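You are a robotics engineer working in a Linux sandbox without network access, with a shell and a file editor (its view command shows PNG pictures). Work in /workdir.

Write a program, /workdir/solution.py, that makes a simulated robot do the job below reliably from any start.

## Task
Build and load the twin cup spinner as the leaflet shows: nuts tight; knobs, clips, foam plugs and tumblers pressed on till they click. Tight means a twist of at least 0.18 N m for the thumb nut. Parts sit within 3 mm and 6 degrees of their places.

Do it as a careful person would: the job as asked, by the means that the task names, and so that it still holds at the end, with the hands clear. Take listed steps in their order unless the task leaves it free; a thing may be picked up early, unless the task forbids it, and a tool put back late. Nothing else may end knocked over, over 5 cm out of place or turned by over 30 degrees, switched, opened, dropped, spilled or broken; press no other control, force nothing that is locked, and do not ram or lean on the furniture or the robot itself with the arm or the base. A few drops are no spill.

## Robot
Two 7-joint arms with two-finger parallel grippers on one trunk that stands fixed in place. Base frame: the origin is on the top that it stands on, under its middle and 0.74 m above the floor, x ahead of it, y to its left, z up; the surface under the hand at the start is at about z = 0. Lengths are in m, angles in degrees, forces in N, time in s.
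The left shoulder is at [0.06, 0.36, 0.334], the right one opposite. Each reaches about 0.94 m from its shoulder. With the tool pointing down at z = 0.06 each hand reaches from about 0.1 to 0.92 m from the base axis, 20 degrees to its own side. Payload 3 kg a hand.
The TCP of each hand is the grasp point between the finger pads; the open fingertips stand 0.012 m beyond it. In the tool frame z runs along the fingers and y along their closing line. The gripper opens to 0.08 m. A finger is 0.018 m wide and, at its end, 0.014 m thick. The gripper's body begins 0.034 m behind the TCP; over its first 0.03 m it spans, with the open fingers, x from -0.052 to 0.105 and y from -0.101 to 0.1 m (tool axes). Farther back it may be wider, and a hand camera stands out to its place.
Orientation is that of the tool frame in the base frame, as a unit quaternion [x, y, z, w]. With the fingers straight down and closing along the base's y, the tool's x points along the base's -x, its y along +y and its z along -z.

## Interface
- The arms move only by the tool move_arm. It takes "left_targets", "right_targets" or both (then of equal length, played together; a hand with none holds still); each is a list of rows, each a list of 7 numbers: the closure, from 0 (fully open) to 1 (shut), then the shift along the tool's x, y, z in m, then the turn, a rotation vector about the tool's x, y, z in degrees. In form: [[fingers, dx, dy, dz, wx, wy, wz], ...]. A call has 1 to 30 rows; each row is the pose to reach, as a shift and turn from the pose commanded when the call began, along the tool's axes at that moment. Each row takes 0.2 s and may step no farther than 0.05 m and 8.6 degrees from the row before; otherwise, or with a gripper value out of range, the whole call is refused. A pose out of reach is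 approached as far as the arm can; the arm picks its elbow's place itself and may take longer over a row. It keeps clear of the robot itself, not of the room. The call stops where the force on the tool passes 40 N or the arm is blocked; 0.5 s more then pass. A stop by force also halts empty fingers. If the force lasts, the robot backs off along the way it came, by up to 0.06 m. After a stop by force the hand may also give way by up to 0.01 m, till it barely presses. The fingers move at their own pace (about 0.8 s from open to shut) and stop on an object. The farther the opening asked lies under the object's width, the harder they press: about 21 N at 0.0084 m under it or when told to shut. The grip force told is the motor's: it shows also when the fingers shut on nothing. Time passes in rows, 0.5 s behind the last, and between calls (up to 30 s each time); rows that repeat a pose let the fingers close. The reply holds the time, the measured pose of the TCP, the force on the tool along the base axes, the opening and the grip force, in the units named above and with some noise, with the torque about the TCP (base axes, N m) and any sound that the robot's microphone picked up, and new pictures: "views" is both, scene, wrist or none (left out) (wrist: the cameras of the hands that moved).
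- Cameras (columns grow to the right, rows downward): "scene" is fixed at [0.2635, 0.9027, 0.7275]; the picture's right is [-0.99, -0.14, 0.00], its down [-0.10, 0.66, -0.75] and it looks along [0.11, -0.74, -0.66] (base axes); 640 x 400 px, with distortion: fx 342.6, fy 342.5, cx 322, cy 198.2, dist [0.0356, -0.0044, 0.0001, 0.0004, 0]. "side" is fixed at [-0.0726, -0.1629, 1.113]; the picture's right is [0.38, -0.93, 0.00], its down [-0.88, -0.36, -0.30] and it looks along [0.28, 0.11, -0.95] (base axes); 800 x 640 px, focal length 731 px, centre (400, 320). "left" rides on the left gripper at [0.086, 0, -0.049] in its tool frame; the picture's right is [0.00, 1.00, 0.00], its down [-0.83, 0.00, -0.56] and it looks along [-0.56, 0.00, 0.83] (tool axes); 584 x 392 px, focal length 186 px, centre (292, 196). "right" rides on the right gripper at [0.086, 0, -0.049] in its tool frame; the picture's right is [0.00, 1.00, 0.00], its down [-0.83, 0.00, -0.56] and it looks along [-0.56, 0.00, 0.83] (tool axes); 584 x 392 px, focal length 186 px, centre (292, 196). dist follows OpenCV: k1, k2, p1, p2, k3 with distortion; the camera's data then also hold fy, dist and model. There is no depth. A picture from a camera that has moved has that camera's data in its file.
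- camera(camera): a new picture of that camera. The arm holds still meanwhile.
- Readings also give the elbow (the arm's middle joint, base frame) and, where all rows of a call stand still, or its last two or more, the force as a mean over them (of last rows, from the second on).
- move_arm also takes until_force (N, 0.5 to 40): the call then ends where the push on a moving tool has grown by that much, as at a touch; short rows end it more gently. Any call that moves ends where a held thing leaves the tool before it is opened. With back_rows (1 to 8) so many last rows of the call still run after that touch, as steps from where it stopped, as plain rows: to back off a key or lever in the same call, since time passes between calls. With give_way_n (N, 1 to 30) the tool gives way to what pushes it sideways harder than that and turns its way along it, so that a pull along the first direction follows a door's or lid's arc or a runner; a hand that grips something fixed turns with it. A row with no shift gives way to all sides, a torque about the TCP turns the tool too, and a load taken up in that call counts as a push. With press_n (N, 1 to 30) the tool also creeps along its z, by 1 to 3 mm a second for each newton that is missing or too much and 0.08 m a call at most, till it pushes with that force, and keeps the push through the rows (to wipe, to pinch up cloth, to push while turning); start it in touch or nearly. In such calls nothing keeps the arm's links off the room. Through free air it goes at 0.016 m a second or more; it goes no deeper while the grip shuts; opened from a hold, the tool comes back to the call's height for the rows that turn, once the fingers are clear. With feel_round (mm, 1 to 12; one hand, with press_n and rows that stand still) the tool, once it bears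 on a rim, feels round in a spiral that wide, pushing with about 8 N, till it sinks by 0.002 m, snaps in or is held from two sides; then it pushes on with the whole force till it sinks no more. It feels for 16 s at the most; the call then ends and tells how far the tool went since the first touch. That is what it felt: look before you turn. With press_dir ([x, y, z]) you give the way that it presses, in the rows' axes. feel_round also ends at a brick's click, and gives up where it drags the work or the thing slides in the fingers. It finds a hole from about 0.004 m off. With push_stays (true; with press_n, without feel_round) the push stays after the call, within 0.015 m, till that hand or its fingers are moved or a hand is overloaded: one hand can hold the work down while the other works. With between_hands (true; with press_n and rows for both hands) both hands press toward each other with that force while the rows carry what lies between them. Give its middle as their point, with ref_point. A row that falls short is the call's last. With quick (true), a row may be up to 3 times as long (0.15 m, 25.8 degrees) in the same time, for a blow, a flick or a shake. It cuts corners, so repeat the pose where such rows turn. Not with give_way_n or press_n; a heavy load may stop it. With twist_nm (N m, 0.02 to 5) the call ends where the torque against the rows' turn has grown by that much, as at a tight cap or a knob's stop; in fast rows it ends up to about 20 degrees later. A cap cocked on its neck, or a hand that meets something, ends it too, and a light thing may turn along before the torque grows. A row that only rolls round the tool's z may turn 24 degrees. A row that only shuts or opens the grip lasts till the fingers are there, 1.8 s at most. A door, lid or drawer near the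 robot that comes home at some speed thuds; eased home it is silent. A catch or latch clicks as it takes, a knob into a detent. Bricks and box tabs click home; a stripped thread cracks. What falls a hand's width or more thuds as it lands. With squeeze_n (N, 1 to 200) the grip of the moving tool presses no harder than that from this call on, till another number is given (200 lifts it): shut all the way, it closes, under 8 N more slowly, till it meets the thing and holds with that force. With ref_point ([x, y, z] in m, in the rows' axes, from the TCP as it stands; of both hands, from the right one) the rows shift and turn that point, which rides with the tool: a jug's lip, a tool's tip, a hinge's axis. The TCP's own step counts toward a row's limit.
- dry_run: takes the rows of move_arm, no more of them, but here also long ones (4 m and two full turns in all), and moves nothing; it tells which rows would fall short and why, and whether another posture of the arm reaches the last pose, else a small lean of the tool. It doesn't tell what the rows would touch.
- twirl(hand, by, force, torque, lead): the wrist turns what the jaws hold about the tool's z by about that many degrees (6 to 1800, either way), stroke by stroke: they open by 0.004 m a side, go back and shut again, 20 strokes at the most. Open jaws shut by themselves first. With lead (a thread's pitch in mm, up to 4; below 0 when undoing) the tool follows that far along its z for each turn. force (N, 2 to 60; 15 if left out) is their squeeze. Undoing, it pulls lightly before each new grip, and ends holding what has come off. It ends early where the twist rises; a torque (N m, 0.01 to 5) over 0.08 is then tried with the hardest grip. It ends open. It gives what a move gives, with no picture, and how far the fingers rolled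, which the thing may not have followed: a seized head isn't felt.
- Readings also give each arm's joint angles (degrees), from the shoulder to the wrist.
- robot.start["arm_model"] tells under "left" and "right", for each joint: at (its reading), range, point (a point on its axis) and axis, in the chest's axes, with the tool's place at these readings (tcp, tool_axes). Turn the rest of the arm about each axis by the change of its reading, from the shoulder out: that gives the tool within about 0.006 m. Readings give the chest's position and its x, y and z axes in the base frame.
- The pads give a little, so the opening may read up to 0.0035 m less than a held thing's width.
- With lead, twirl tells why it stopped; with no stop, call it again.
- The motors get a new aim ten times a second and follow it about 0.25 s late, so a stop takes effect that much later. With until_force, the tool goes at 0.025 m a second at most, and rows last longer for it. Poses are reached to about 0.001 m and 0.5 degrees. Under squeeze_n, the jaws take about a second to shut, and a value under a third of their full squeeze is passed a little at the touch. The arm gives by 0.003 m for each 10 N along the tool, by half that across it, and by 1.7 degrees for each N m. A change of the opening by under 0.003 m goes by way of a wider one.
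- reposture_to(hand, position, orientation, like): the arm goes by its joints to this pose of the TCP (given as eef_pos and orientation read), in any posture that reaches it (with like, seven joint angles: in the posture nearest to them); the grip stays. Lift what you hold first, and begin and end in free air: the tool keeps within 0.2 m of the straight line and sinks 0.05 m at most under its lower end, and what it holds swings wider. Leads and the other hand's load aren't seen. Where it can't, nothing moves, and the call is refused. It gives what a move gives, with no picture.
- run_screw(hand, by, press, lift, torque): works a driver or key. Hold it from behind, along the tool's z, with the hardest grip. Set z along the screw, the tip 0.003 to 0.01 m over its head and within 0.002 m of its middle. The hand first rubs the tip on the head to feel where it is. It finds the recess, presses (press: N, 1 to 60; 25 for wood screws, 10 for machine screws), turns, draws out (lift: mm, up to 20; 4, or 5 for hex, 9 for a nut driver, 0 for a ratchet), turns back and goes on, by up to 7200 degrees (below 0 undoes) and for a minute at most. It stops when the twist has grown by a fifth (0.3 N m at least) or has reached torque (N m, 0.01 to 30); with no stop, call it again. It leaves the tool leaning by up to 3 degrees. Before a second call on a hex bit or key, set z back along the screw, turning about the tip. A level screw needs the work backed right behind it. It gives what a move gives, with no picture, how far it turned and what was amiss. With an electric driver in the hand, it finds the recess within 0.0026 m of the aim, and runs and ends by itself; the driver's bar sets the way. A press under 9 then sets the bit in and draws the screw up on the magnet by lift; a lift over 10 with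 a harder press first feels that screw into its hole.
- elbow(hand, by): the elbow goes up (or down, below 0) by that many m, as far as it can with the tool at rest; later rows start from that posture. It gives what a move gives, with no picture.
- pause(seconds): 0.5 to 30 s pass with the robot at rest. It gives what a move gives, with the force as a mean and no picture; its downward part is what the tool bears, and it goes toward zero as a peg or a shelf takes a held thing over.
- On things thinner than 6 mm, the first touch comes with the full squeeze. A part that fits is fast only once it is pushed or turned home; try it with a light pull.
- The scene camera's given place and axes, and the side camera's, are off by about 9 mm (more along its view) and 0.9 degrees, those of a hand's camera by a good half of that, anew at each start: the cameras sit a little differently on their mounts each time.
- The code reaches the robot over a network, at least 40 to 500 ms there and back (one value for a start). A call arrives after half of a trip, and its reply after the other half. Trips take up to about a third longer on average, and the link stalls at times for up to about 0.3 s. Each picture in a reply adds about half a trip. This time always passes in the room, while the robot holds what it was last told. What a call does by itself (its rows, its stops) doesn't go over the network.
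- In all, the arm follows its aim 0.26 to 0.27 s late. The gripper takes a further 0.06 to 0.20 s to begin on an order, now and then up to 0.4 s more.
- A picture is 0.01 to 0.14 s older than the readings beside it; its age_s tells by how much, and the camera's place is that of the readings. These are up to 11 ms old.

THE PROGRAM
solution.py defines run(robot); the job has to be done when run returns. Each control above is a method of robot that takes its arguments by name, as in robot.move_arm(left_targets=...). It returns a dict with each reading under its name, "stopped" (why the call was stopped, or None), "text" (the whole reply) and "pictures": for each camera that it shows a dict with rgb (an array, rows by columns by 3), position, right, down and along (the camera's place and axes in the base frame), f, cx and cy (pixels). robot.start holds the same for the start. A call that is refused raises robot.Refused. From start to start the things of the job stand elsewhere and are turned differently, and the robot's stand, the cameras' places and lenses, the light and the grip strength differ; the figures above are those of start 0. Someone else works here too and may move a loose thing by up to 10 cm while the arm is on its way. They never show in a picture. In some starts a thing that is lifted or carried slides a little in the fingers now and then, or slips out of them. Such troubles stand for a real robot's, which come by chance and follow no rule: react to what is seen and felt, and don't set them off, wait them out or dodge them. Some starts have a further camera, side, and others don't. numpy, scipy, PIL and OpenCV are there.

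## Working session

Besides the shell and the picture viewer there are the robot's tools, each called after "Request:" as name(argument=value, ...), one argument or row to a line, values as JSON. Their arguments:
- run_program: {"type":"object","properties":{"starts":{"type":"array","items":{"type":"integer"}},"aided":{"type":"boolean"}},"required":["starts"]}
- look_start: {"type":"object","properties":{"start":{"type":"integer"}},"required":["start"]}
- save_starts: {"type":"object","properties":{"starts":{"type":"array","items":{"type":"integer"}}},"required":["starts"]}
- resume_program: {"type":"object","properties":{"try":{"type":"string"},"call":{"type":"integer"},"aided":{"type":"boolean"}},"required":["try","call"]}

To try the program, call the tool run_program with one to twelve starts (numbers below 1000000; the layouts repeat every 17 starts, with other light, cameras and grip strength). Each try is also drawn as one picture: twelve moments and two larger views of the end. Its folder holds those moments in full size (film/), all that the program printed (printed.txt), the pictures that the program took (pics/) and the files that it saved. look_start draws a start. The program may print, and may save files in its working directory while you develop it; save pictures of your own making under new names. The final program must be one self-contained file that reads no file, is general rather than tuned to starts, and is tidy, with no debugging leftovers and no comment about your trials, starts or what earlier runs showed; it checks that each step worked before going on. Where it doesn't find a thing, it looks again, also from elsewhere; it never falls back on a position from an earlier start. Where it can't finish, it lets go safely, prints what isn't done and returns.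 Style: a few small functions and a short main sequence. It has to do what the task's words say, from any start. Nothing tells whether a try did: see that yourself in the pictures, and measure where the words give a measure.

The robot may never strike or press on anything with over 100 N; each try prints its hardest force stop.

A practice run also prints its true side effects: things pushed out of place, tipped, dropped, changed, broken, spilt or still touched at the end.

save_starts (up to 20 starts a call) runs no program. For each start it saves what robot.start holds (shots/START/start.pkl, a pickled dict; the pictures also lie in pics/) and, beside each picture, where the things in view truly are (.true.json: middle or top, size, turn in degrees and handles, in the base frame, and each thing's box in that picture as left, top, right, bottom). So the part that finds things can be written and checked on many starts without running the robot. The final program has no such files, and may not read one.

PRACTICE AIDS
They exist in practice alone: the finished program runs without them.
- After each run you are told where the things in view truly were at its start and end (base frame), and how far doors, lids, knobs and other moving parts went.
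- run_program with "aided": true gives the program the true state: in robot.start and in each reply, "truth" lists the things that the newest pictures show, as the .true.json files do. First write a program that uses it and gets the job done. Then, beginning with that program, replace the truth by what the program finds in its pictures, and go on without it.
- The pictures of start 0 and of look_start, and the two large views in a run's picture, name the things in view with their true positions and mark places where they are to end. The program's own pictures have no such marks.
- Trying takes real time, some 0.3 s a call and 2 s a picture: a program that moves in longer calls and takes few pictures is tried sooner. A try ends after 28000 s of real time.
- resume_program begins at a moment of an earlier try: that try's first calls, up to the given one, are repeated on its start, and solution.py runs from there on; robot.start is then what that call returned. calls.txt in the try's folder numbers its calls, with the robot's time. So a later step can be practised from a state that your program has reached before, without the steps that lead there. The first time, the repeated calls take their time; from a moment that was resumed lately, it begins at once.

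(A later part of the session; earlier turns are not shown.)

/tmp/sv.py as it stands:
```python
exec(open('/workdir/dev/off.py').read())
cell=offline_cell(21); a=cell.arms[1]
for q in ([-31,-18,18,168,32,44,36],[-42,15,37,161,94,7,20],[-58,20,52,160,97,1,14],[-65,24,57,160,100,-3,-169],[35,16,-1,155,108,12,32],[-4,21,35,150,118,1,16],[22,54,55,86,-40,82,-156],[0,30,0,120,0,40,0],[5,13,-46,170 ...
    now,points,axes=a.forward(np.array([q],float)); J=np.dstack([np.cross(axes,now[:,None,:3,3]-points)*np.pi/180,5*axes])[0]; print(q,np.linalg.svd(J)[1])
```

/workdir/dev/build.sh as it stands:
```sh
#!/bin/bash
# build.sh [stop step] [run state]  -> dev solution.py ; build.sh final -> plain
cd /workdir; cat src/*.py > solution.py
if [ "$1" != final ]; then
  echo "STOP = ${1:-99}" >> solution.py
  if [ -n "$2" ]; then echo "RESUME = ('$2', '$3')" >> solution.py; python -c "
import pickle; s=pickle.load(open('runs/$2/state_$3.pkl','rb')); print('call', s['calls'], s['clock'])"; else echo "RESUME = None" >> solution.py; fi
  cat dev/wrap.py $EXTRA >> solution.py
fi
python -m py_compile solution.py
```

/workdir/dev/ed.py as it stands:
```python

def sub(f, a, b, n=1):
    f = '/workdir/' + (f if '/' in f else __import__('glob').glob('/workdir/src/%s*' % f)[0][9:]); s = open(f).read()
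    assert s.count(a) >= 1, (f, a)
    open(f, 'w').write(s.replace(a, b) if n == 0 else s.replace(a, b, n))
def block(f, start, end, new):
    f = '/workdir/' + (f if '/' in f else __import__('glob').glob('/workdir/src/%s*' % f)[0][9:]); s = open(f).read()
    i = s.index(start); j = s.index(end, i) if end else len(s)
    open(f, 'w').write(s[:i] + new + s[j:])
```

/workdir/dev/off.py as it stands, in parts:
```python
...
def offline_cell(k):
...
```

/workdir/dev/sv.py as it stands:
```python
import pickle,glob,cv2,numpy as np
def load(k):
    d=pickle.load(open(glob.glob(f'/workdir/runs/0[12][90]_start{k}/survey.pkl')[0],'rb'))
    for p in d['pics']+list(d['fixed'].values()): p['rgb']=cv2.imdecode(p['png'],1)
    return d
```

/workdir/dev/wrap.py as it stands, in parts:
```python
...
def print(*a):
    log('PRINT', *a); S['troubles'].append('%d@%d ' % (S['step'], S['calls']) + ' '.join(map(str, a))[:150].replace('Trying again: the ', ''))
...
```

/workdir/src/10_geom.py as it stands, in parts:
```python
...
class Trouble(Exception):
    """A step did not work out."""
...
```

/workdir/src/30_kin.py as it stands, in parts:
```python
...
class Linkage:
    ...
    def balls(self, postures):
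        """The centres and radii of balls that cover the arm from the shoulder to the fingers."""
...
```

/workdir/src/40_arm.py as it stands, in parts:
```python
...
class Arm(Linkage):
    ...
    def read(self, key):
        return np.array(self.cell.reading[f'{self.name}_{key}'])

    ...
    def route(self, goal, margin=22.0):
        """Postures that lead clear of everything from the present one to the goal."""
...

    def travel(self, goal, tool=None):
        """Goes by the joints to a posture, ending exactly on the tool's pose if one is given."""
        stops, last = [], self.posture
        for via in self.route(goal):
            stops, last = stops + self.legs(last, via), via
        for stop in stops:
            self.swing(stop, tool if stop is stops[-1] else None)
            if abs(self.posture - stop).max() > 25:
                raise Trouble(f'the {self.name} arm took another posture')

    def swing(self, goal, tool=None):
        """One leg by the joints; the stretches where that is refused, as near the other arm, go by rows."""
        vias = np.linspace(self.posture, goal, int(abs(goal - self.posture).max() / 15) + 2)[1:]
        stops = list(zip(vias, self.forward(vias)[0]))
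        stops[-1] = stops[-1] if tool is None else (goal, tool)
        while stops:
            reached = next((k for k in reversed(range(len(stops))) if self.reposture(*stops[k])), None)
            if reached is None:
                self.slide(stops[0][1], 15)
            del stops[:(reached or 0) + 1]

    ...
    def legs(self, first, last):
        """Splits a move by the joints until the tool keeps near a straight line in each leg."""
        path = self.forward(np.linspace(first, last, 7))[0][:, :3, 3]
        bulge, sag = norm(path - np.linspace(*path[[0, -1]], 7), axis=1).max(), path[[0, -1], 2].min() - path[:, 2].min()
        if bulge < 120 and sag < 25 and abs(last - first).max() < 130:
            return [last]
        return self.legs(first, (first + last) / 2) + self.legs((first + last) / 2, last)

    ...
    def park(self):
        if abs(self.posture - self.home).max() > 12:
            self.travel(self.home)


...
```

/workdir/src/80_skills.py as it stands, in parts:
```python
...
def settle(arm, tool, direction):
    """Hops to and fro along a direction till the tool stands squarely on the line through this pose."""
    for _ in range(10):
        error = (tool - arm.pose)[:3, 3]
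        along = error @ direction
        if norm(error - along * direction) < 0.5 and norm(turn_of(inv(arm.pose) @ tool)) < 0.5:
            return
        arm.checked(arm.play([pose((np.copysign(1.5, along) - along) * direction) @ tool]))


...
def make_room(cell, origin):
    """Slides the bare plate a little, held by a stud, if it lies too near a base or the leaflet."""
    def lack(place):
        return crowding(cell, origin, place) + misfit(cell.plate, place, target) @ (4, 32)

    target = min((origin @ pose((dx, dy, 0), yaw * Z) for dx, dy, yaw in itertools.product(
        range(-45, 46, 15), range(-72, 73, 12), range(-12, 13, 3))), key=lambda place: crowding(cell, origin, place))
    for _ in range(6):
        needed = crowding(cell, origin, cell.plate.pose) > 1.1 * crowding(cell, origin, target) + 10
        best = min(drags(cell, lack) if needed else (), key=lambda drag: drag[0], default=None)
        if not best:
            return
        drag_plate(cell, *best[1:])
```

Request:
run_program(
  starts=[69,70,74,82,86],
  aided=true,
)

```text
start 69: the program ran to its end; ended at 400 s after 173 calls; force stops 1, the hardest at 40 N; side effects: none; picture: runs/048_start69/film.png
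truly, at the start (base frame, m): spinner base plate middle [0.288, 0.081, 0.01], turned -76.0 degrees; support bridge middle [0.31, 0.501, 0.021], turned -86.0 degrees; spinner motor middle [0.218, 0.377, 0.048], turned -62.0 degrees; bearing saddle middle [0.469, 0.437, 0.015], turned -106.0 degrees; drip tray middle [0.183, -0.233, 0.008], turned -109.0 degrees; pink collar arm middle [0.446, -0.23, 0.027], turned -178.0 degrees; spinner motor middle [0.321, 0.4, 0.048], turned -89.0 degrees; bearing saddle middle [0.485, 0.503, 0.015], turned -115.0 degrees; drip tray middle [0.325, -0.228, 0.008], turned -80.0 degrees; green collar arm middle [0.504, -0.228, 0.027], turned 2.0 degrees; speed knob middle [0.482, 0.2, 0.009], turned -110.0 degrees; keeper clip middle [0.483, 0.313, 0.027], turned -87.0 degrees; pink foam plug middle [0.247, -0.373, 0.064], turned -128.0 degrees; black skinny tumbler middle [0.333, -0.444, 0.065], turned -108.0 degrees; speed knob middle [0.4, 0.394, 0.009], turned -102.0 degrees; keeper clip middle [0.513, 0.379, 0.027], turned -129.0 degrees
truly, at the end (base frame, m): spinner base plate middle [0.367, 0.055, 0.01], turned -89.0 degrees; support bridge middle [0.31, 0.501, 0.021], turned -86.0 degrees; spinner motor middle [0.218, 0.377, 0.048], turned -62.0 degrees; bearing saddle middle [0.469, 0.437, 0.015], turned -106.0 degrees; drip tray middle [0.183, -0.233, 0.008], turned -109.0 degrees; pink collar arm middle [0.446, -0.23, 0.027], turned -178.0 degrees; spinner motor middle [0.424, 0.181, 0.055], turned -89.0 degrees; bearing saddle middle [0.485, 0.503, 0.015], turned -115.0 degrees; drip tray middle [0.325, -0.228, 0.008], turned -80.0 degrees; green collar arm middle [0.504, -0.228, 0.027], turned 2.0 degrees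; speed knob middle [0.482, 0.2, 0.009], turned -110.0 degrees; keeper clip middle [0.483, 0.313, 0.027], turned -87.0 degrees; pink foam plug middle [0.247, -0.373, 0.064], turned -128.0 degrees; black skinny tumbler middle [0.333, -0.444, 0.065], turned -108.0 degrees; speed knob middle [0.4, 0.394, 0.009], turned -102.0 degrees; keeper clip middle [0.513, 0.379, 0.027], turned -129.0 degrees
step 2 cpu 117 MB 348 |

start 70: the program ran to its end; ended at 246 s after 111 calls; force stops 0; side effects: none; picture: runs/048_start70/film.png
truly, at the start (base frame, m): spinner base plate middle [0.354, -0.407, 0.01], turned -90.0 degrees; support bridge middle [0.193, 0.001, 0.021], turned -91.0 degrees; spinner motor middle [0.18, -0.185, 0.048], turned -68.0 degrees; bearing saddle middle [0.505, -0.021, 0.015], turned -94.0 degrees; drip tray middle [0.122, -0.699, 0.008], turned -77.0 degrees; pink collar arm middle [0.451, -0.744, 0.027], turned 176.0 degrees; spinner motor middle [0.353, -0.127, 0.048], turned -86.0 degrees; bearing saddle middle [0.486, 0.035, 0.015], turned -93.0 degrees; drip tray middle [0.265, -0.72, 0.008], turned -75.0 degrees; green collar arm middle [0.509, -0.748, 0.027], turned -4.0 degrees; speed knob middle [0.291, -0.129, 0.009], turned -58.0 degrees; keeper clip middle [0.511, -0.165, 0.027], turned -99.0 degrees; pink foam plug middle [0.166, -0.826, 0.064], turned -65.0 degrees; black skinny tumbler middle [0.224, -0.938, 0.065], turned -120.0 degrees; speed knob middle [0.425, -0.124, 0.009], turned -114.0 degrees; keeper clip middle [0.597, -0.148, 0.027], turned -74.0 degrees
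truly, at the end (base frame, m): spinner base plate middle [0.341, -0.409, 0.01], turned -86.0 degrees; support bridge middle [0.193, 0.001, 0.021], turned -91.0 degrees; spinner motor middle [0.393, -0.281, 0.055], turned -86.0 degrees; bearing saddle middle [0.505, -0.021, 0.015], turned -94.0 degrees; drip tray middle [0.122, -0.699, 0.008], turned -77.0 degrees; pink collar arm middle [0.451, -0.744, 0.027], turned 176.0 degrees; spinner motor middle [0.351, -0.126, 0.048], turned -88.0 degrees; bearing saddle middle [0.486, 0.035, 0.015], turned -93.0 degrees; drip tray middle [0.265, -0.72, 0.008], turned -75.0 degrees; green collar arm middle [0.509, -0.748, 0.027], turned -4.0 degrees; speed knob middle [0.291, -0.129, 0.009], turned -58.0 degrees; keeper clip middle [0.511, -0.165, 0.027], turned -99.0 degrees; pink foam plug middle [0.166, -0.826, 0.064], turned -65.0 degrees; black skinny tumbler middle [0.224, -0.938, 0.065], turned -120.0 degrees; speed knob middle [0.425, -0.124, 0.009], turned -114.0 degrees; keeper clip middle [0.597, -0.148, 0.027], turned -74.0 degrees
step 2 cpu 64 MB 338 | 0@43 Looking from elsewhere: the right arm took another posture

start 74: the program ran to its end; ended at 429 s after 185 calls; force stops 0; side effects: none; picture: runs/048_start74/film.png
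truly, at the start (base frame, m): spinner base plate middle [0.25, -0.381, 0.01], turned -98.0 degrees; support bridge middle [0.251, 0.046, 0.021], turned -100.0 degrees; spinner motor middle [0.121, -0.064, 0.048], turned -106.0 degrees; bearing saddle middle [0.41, 0.017, 0.015], turned -99.0 degrees; drip tray middle [0.209, -0.674, 0.008], turned -90.0 degrees; pink collar arm middle [0.359, -0.699, 0.027], turned -176.0 degrees; spinner motor middle [0.277, -0.059, 0.048], turned -93.0 degrees; bearing saddle middle [0.395, 0.08, 0.015], turned -95.0 degrees; drip tray middle [0.29, -0.67, 0.008], turned -90.0 degrees; green collar arm middle [0.417, -0.695, 0.027], turned 4.0 degrees; speed knob middle [0.423, -0.113, 0.009], turned -99.0 degrees; keeper clip middle [0.422, -0.169, 0.027], turned -89.0 degrees; pink foam plug middle [0.087, -0.695, 0.064], turned -88.0 degrees; black skinny tumbler middle [0.368, -0.918, 0.065], turned -93.0 degrees; speed knob middle [0.405, -0.026, 0.009], turned -79.0 degrees; keeper clip middle [0.481, -0.098, 0.027], turned -88.0 degrees
truly, at the end (base frame, m): spinner base plate middle [0.308, -0.401, 0.01], turned -94.0 degrees; support bridge middle [0.251, 0.046, 0.021], turned -100.0 degrees; spinner motor middle [0.121, -0.064, 0.048], turned -106.0 degrees; bearing saddle middle [0.41, 0.017, 0.015], turned -99.0 degrees; drip tray middle [0.209, -0.674, 0.008], turned -90.0 degrees; pink collar arm middle [0.359, -0.699, 0.027], turned -176.0 degrees; spinner motor middle [0.377, -0.282, 0.055], turned -95.0 degrees; bearing saddle middle [0.395, 0.08, 0.015], turned -95.0 degrees; drip tray middle [0.29, -0.67, 0.008], turned -90.0 degrees; green collar arm middle [0.417, -0.695, 0.027], turned 4.0 degrees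; speed knob middle [0.423, -0.113, 0.009], turned -99.0 degrees; keeper clip middle [0.422, -0.169, 0.027], turned -89.0 degrees; pink foam plug middle [0.087, -0.695, 0.064], turned -88.0 degrees; black skinny tumbler middle [0.368, -0.918, 0.065], turned -93.0 degrees; speed knob middle [0.405, -0.026, 0.009], turned -79.0 degrees; keeper clip middle [0.481, -0.098, 0.027], turned -88.0 degrees
step 2 cpu 122 MB 358 | 0@15 Looking from elsewhere: no free way for the left arm

start 82: the program ran to its end; ended at 292 s after 139 calls; force stops 0; side effects: none; picture: runs/048_start82/film.png
truly, at the start (base frame, m): spinner base plate middle [0.291, -0.273, 0.01], turned -78.0 degrees; support bridge middle [0.237, 0.158, 0.021], turned -94.0 degrees; spinner motor middle [0.147, 0.047, 0.048], turned -75.0 degrees; bearing saddle middle [0.53, 0.009, 0.015], turned -91.0 degrees; drip tray middle [0.181, -0.59, 0.008], turned -85.0 degrees; pink collar arm middle [0.383, -0.58, 0.027], turned 177.0 degrees; spinner motor middle [0.276, 0.028, 0.048], turned -75.0 degrees; bearing saddle middle [0.489, 0.179, 0.015], turned -78.0 degrees; drip tray middle [0.274, -0.584, 0.008], turned -101.0 degrees; green collar arm middle [0.441, -0.584, 0.027], turned -3.0 degrees; speed knob middle [0.398, -0.016, 0.009], turned -86.0 degrees; keeper clip middle [0.45, -0.017, 0.027], turned -101.0 degrees; pink foam plug middle [0.117, -0.726, 0.064], turned -94.0 degrees; black skinny tumbler middle [0.257, -0.812, 0.065], turned -112.0 degrees; speed knob middle [0.353, -0.015, 0.009], turned -105.0 degrees; keeper clip middle [0.432, 0.066, 0.027], turned -74.0 degrees
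truly, at the end (base frame, m): spinner base plate middle [0.315, -0.282, 0.01], turned -85.0 degrees; support bridge middle [0.237, 0.158, 0.021], turned -94.0 degrees; spinner motor middle [0.147, 0.047, 0.048], turned -75.0 degrees; bearing saddle middle [0.53, 0.009, 0.015], turned -91.0 degrees; drip tray middle [0.181, -0.59, 0.008], turned -85.0 degrees; pink collar arm middle [0.383, -0.58, 0.027], turned 177.0 degrees; spinner motor middle [0.364, -0.153, 0.055], turned -85.0 degrees; bearing saddle middle [0.489, 0.179, 0.015], turned -78.0 degrees; drip tray middle [0.274, -0.584, 0.008], turned -101.0 degrees; green collar arm middle [0.441, -0.584, 0.027], turned -3.0 degrees; speed knob middle [0.398, -0.016, 0.009], turned -86.0 degrees; keeper clip middle [0.45, -0.017, 0.027], turned -101.0 degrees; pink foam plug middle [0.117, -0.726, 0.064], turned -94.0 degrees; black skinny tumbler middle [0.257, -0.812, 0.065], turned -112.0 degrees; speed knob middle [0.353, -0.015, 0.009], turned -105.0 degrees; keeper clip middle [0.432, 0.066, 0.027], turned -74.0 degrees
step 2 cpu 81 MB 334 |

start 86: the program ran to its end; ended at 312 s after 142 calls; force stops 0; side effects: none; picture: runs/048_start86/film.png
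truly, at the start (base frame, m): spinner base plate middle [0.288, 0.081, 0.01], turned -76.0 degrees; support bridge middle [0.31, 0.501, 0.021], turned -86.0 degrees; spinner motor middle [0.218, 0.377, 0.048], turned -62.0 degrees; bearing saddle middle [0.469, 0.437, 0.015], turned -106.0 degrees; drip tray middle [0.183, -0.233, 0.008], turned -109.0 degrees; pink collar arm middle [0.446, -0.23, 0.027], turned -178.0 degrees; spinner motor middle [0.321, 0.4, 0.048], turned -89.0 degrees; bearing saddle middle [0.485, 0.503, 0.015], turned -115.0 degrees; drip tray middle [0.325, -0.228, 0.008], turned -80.0 degrees; green collar arm middle [0.504, -0.228, 0.027], turned 2.0 degrees; speed knob middle [0.482, 0.2, 0.009], turned -110.0 degrees; keeper clip middle [0.483, 0.313, 0.027], turned -87.0 degrees; pink foam plug middle [0.247, -0.373, 0.064], turned -128.0 degrees; black skinny tumbler middle [0.333, -0.444, 0.065], turned -108.0 degrees; speed knob middle [0.4, 0.394, 0.009], turned -102.0 degrees; keeper clip middle [0.513, 0.379, 0.027], turned -129.0 degrees
truly, at the end (base frame, m): spinner base plate middle [0.368, 0.05, 0.01], turned -89.0 degrees; support bridge middle [0.31, 0.501, 0.021], turned -86.0 degrees; spinner motor middle [0.218, 0.377, 0.048], turned -62.0 degrees; bearing saddle middle [0.469, 0.437, 0.015], turned -106.0 degrees; drip tray middle [0.183, -0.233, 0.008], turned -109.0 degrees; pink collar arm middle [0.446, -0.23, 0.027], turned -178.0 degrees; spinner motor middle [0.426, 0.175, 0.055], turned -89.0 degrees; bearing saddle middle [0.485, 0.503, 0.015], turned -115.0 degrees; drip tray middle [0.325, -0.228, 0.008], turned -80.0 degrees; green collar arm middle [0.504, -0.228, 0.027], turned 2.0 degrees;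 speed knob middle [0.482, 0.2, 0.009], turned -110.0 degrees; keeper clip middle [0.483, 0.313, 0.027], turned -87.0 degrees; pink foam plug middle [0.247, -0.373, 0.064], turned -128.0 degrees; black skinny tumbler middle [0.333, -0.444, 0.065], turned -108.0 degrees; speed knob middle [0.4, 0.394, 0.009], turned -102.0 degrees; keeper clip middle [0.513, 0.379, 0.027], turned -129.0 degrees
step 2 cpu 117 MB 335 | 1@103 right arm stopped: stopped in row 5 (right hand): the held thing left the tool; the commanded pose is now the measured one
```

```bash
cd /workdir && grep -h "drag\|~\|  found \[" runs/048_start69/log.txt | cut -c1-170; echo; grep -h -B2 -A2 "REPOST" runs/048_start*/log.txt | cut -c1-220; echo;  grep -h "drag\|~\|  found \[" runs/048_start{74,82,86}/log.txt | cut -c1-170
```

```text
55 101 drag plate right cost 6 tilt -15 gap 22 width 6 at [-170.  -60.   22.] [56.6 -30.1 0.0/-8.0]
65 156   ~ move_arm stopped in row 11 (right hand): the force on the tool passed its limit at 40 N (the readings are from after th
76 175   found [300.   79.6  10. ] [  0.    0.  -79.5] true[0.0 -0.6 0.0]
76 175 drag plate right cost 6 tilt -15 gap 22 width 6 at [-170.  -60.   22.] [52.9 -27.7 0.0/-8.3]
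82 199   ~ move_arm stopped in row 11 (right hand): the held thing left the tool; the commanded pose is now the measured one
94 220   found [308.9  79.3  10. ] [  0.    0.  -82.2] true[0.1 -0.3 0.0]
94 220 drag plate right cost 5 tilt -15 gap 22 width 6 at [-170.  -60.   22.] [46.1 -35.6 0.0/-6.4]
100 244   ~ move_arm stopped in row 10 (right hand): the held thing left the tool; the commanded pose is now the measured one
112 266   found [317.8  76.9  10. ] [  0.    0.  -84.5] true[0.2 0.1 0.0]
112 266 drag plate right cost 4 tilt -15 gap 22 width 6 at [-170.  -60.   22.] [33.8 -36.7 0.0/-3.9]
118 290   ~ move_arm stopped in row 10 (right hand): the held thing left the tool; the commanded pose is now the measured one
131 311   found [324.5  74.5  10. ] [  0.    0.  -86.2] true[-0.5 0.5 0.0]
131 311 drag plate right cost -6 tilt 0 gap 22 width 6 at [-15.   0.  22.] [43.2 -21.2 0.0/-0.9]
138 337   ~ move_arm stopped in row 5 (right hand): the held thing left the tool; the commanded pose is now the measured one
149 355   found [366.8  55.1  10. ] [  0.    0.  -88.8] true[0.2 -0.1 0.0]

100 244   ~ move_arm stopped in row 10 (right hand): the held thing left the tool; the commanded pose is now the measured one
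103 252 seek plate [372.8  50.9  10. ]
109 263   REPOSTURE off [55. 28. -7. 99. 14. 74. 85.] [ 31.  -4.  10. 149.  51.  35.  12.] [ 42.  -4.  -1. 150.  50.  35.  13.]
112 266   astray []
112 266 < 0.88>
--
31 62 calibrated 6 [ 354.2 -407.3    0. ] [ -0.   -0.  -90.1] true[-0.2 0.3 0.0] [ 3.8  0.1  1.   0.3  0.  -0.4] [-0.7 -6.3 -7.3 -0.1  0.2 -0.1]
31 62 < 0.78>
42 82   REPOSTURE off [ 10.  10.  31. 128. -34.  42. -73.] [ -8.  -1.  34. 122. -28.  44. -53.] [  3.  -1.  23. 122. -28.  44. -53.]
43 86   REPOSTURE off [  3.  -1.  23. 122. -28.  44. -53.] [-68.   1.  31. 136. -24.  53.  24.] [-27.   0. -10. 137. -24.  52.  24.]
43 86 PRINT Looking from elsewhere: the right arm took another posture
53 97 walls 734.0 -1029.0
--
9 15 walls 696.0 -976.0
15 29 PRINT Looking from elsewhere: no free way for the left arm
21 43   REPOSTURE off [ 27.  -4.  19. 113.  13.  37. -17.] [  1.  -2.  24. 128.   7.  42. -10.] [ 16.  -1.   9. 128.   6.  41.  -9.]
29 54 calibrated 6 [ 250.2 -380.8    0. ] [ -0.  -0. -98.] true[-0.2 -0.2 0.0] [ 2.1  2.5  2.6  0.4 -0.4 -0.2] [ -2.5   1.8 -13.1   0.2  -0.2   0.6]
29 54 < 0.79>

51 88 drag plate left cost 33 tilt 30 gap 22 width 6 at [-15.   0.  25.] [70.9 -10.0 0.0/-1.5]
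79 178   found [ 316.5 -391.8   10. ] [  -0.    -0.  -104.8] true[-0.5 -0.2 0.0]
79 178 drag plate left cost 2 tilt 0 gap 22 width 6 at [-170.  -60.   22.] [-21.7 -5.9 0.0/5.7]
103 240   found [ 295.9 -397.8   10. ] [ -0.   -0.  -98.4] true[-0.9 -0.2 0.0]
103 240 drag plate left cost 15 tilt 30 gap 22 width 6 at [-15.   0.  25.] [25.4 8.4 0.0/-0.5]
130 310   found [ 324.8 -387.8   10. ] [ -0.   -0.  -99.8] true[-0.8 -0.2 0.0]
130 310 drag plate left cost -3 tilt 15 gap 22 width 6 at [-170.  -60.   22.] [-17.8 -15.1 0.0/5.2]
160 387   found [ 308.6 -400.9   10. ] [ -0.   -0.  -94.1] true[-0.6 -0.1 0.0]
56 96 drag plate left cost -5 tilt 0 gap 22 width 6 at [-170.   60.   22.] [21.8 -12.5 0.0/-6.0]
84 182   found [ 311.5 -282.5   10. ] [  0.    0.  -84.4] true[0.5 0.5 0.0]
84 182 drag plate left cost -6 tilt 0 gap 22 width 6 at [-15.   0.  22.] [5.9 0.6 0.0/-0.1]
112 249   found [ 315.5 -281.9   10. ] [  0.    0.  -84.6] true[-0.5 -0.1 0.0]
53 88 drag plate right cost 6 tilt -15 gap 22 width 6 at [-170.  -60.   22.] [56.6 -30.1 0.0/-8.0]
76 160   found [337.3  55.2  10. ] [  0.    0.  -86.3] true[-0.3 -0.2 0.0]
76 160 drag plate right cost -8 tilt 0 gap 22 width 6 at [-15.   0.  22.] [30.2 -4.0 0.0/-0.6]
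94 199   found [368.7  50.5  10. ] [  0.    0.  -88.6] true[-0.7 -0.5 0.0]
103 218   ~ move_arm stopped in row 5 (right hand): the held thing left the tool; the commanded pose is now the measured one
114 239   found [325.6 404.8  48. ] [  0.    0.  -88.3] true[-0.6 -0.8 0.0]
```

```bash
cd /workdir && sed -n '56,68p;78,84p' runs/048_start69/calls.txt | cut -c1-200; grep -h "taken" runs/048_start{69,86}/log.txt; sed -n '55,66p' runs/048_start86/calls.txt | cut -c1-100
```

```text
56 134.2 s move_arm
57 137.0 s reposture_to
58 140.0 s reposture_to
59 142.8 s reposture_to
60 145.4 s reposture_to
61 147.9 s reposture_to
62 148.2 s camera
63 154.2 s move_arm
64 155.6 s move_arm
65 158.4 s move_arm
66 161.5 s move_arm
67 162.9 s move_arm
68 164.3 s move_arm
78 191.3 s reposture_to
79 191.7 s camera
80 197.6 s move_arm
81 199.1 s move_arm
82 201.9 s move_arm
83 204.5 s move_arm
84 206.0 s move_arm
159 378   taken gap 47.9 grip 21.8 F [-0.4  0.5 -2.8] slid [ 0.3  0.  -0.1]
125 291   taken gap 47.8 grip 32.1 F [ 0.4 -0.3 -3.2] slid [-1.5  0.   1.1]
55 124.2 s reposture_to
56 126.4 s reposture_to
57 129.5 s reposture_to
58 131.1 s reposture_to
59 132.8 s reposture_to
60 133.0 s camera
61 138.7 s move_arm
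62 139.9 s move_arm
63 143.6 s move_arm
64 145.2 s move_arm
65 146.7 s move_arm
66 148.4 s move_arm
```

```bash
cd /workdir && python - <<'E'
exec(open('dev/ed.py').read())
block('40',"    def travel(self","    def swing(self",'''    def travel(self, goal, tool=None):
        """Goes by the joints to a posture, ending on the tool's pose if one is given; off its route, it plans anew."""
        for _ in range(4):
            vias = [self.posture] + self.route(goal)
            stops = [stop for first, last in zip(vias, vias[1:]) for stop in self.legs(first, last)]
            for stop in stops:
                self.swing(stop, tool if stop is stops[-1] else None)
                if abs(self.posture - stop).max() > 20:
                    break
            if stop is stops[-1] and self.is_in(goal):
                return
        raise Trouble(f'the {self.name} arm took another posture')

    def is_in(self, posture):
        return norm(np.diff(self.balls(np.array([self.posture, posture]))[0], axis=0), axis=2).max() < 85

''')
sub('40',"        if abs(self.posture - self.home).max() > 12:","        if not self.is_in(self.home):")
sub('80',"    for _ in range(6):\n        needed","    for _ in range(10):\n        needed")
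E
echo "DROP_P, DROP_FROM = 0.45, 1" > /tmp/cfg.py; EXTRA="/tmp/cfg.py dev/stress.py" dev/build.sh; OMP_NUM_THREADS=1 python - <<'E'
exec(open('/workdir/dev/off.py').read())
cell=offline_cell(19); a=cell.arms[1]
b=a.balls(np.array([[-68,1,31,136,-24,53,24.],[-27,0,-10,137,-24,52,24]]))[0]; print(norm(b[0]-b[1],axis=1).round())
E
```

```text
[46. 46.  2.  3.  4.  6.  5.  6.  5.  5.  5.  6.  5.  5.  5.  6.  5.  5.  4.  4.  4.  3.  3.]
```

```bash
cd /workdir && python - <<'E'
exec(open('dev/ed.py').read())
sub('40',"        return norm(np.diff(self.balls(np.array([self.posture, posture]))[0], axis=0), axis=2).max() < 85","        here, there = self.balls(np.array([self.posture, posture]))[0]\n        return norm(here - there, axis=1)[2:].max() < 60")
E
EXTRA="/tmp/cfg.py dev/stress.py" dev/build.sh
```

```text
(no output)
```

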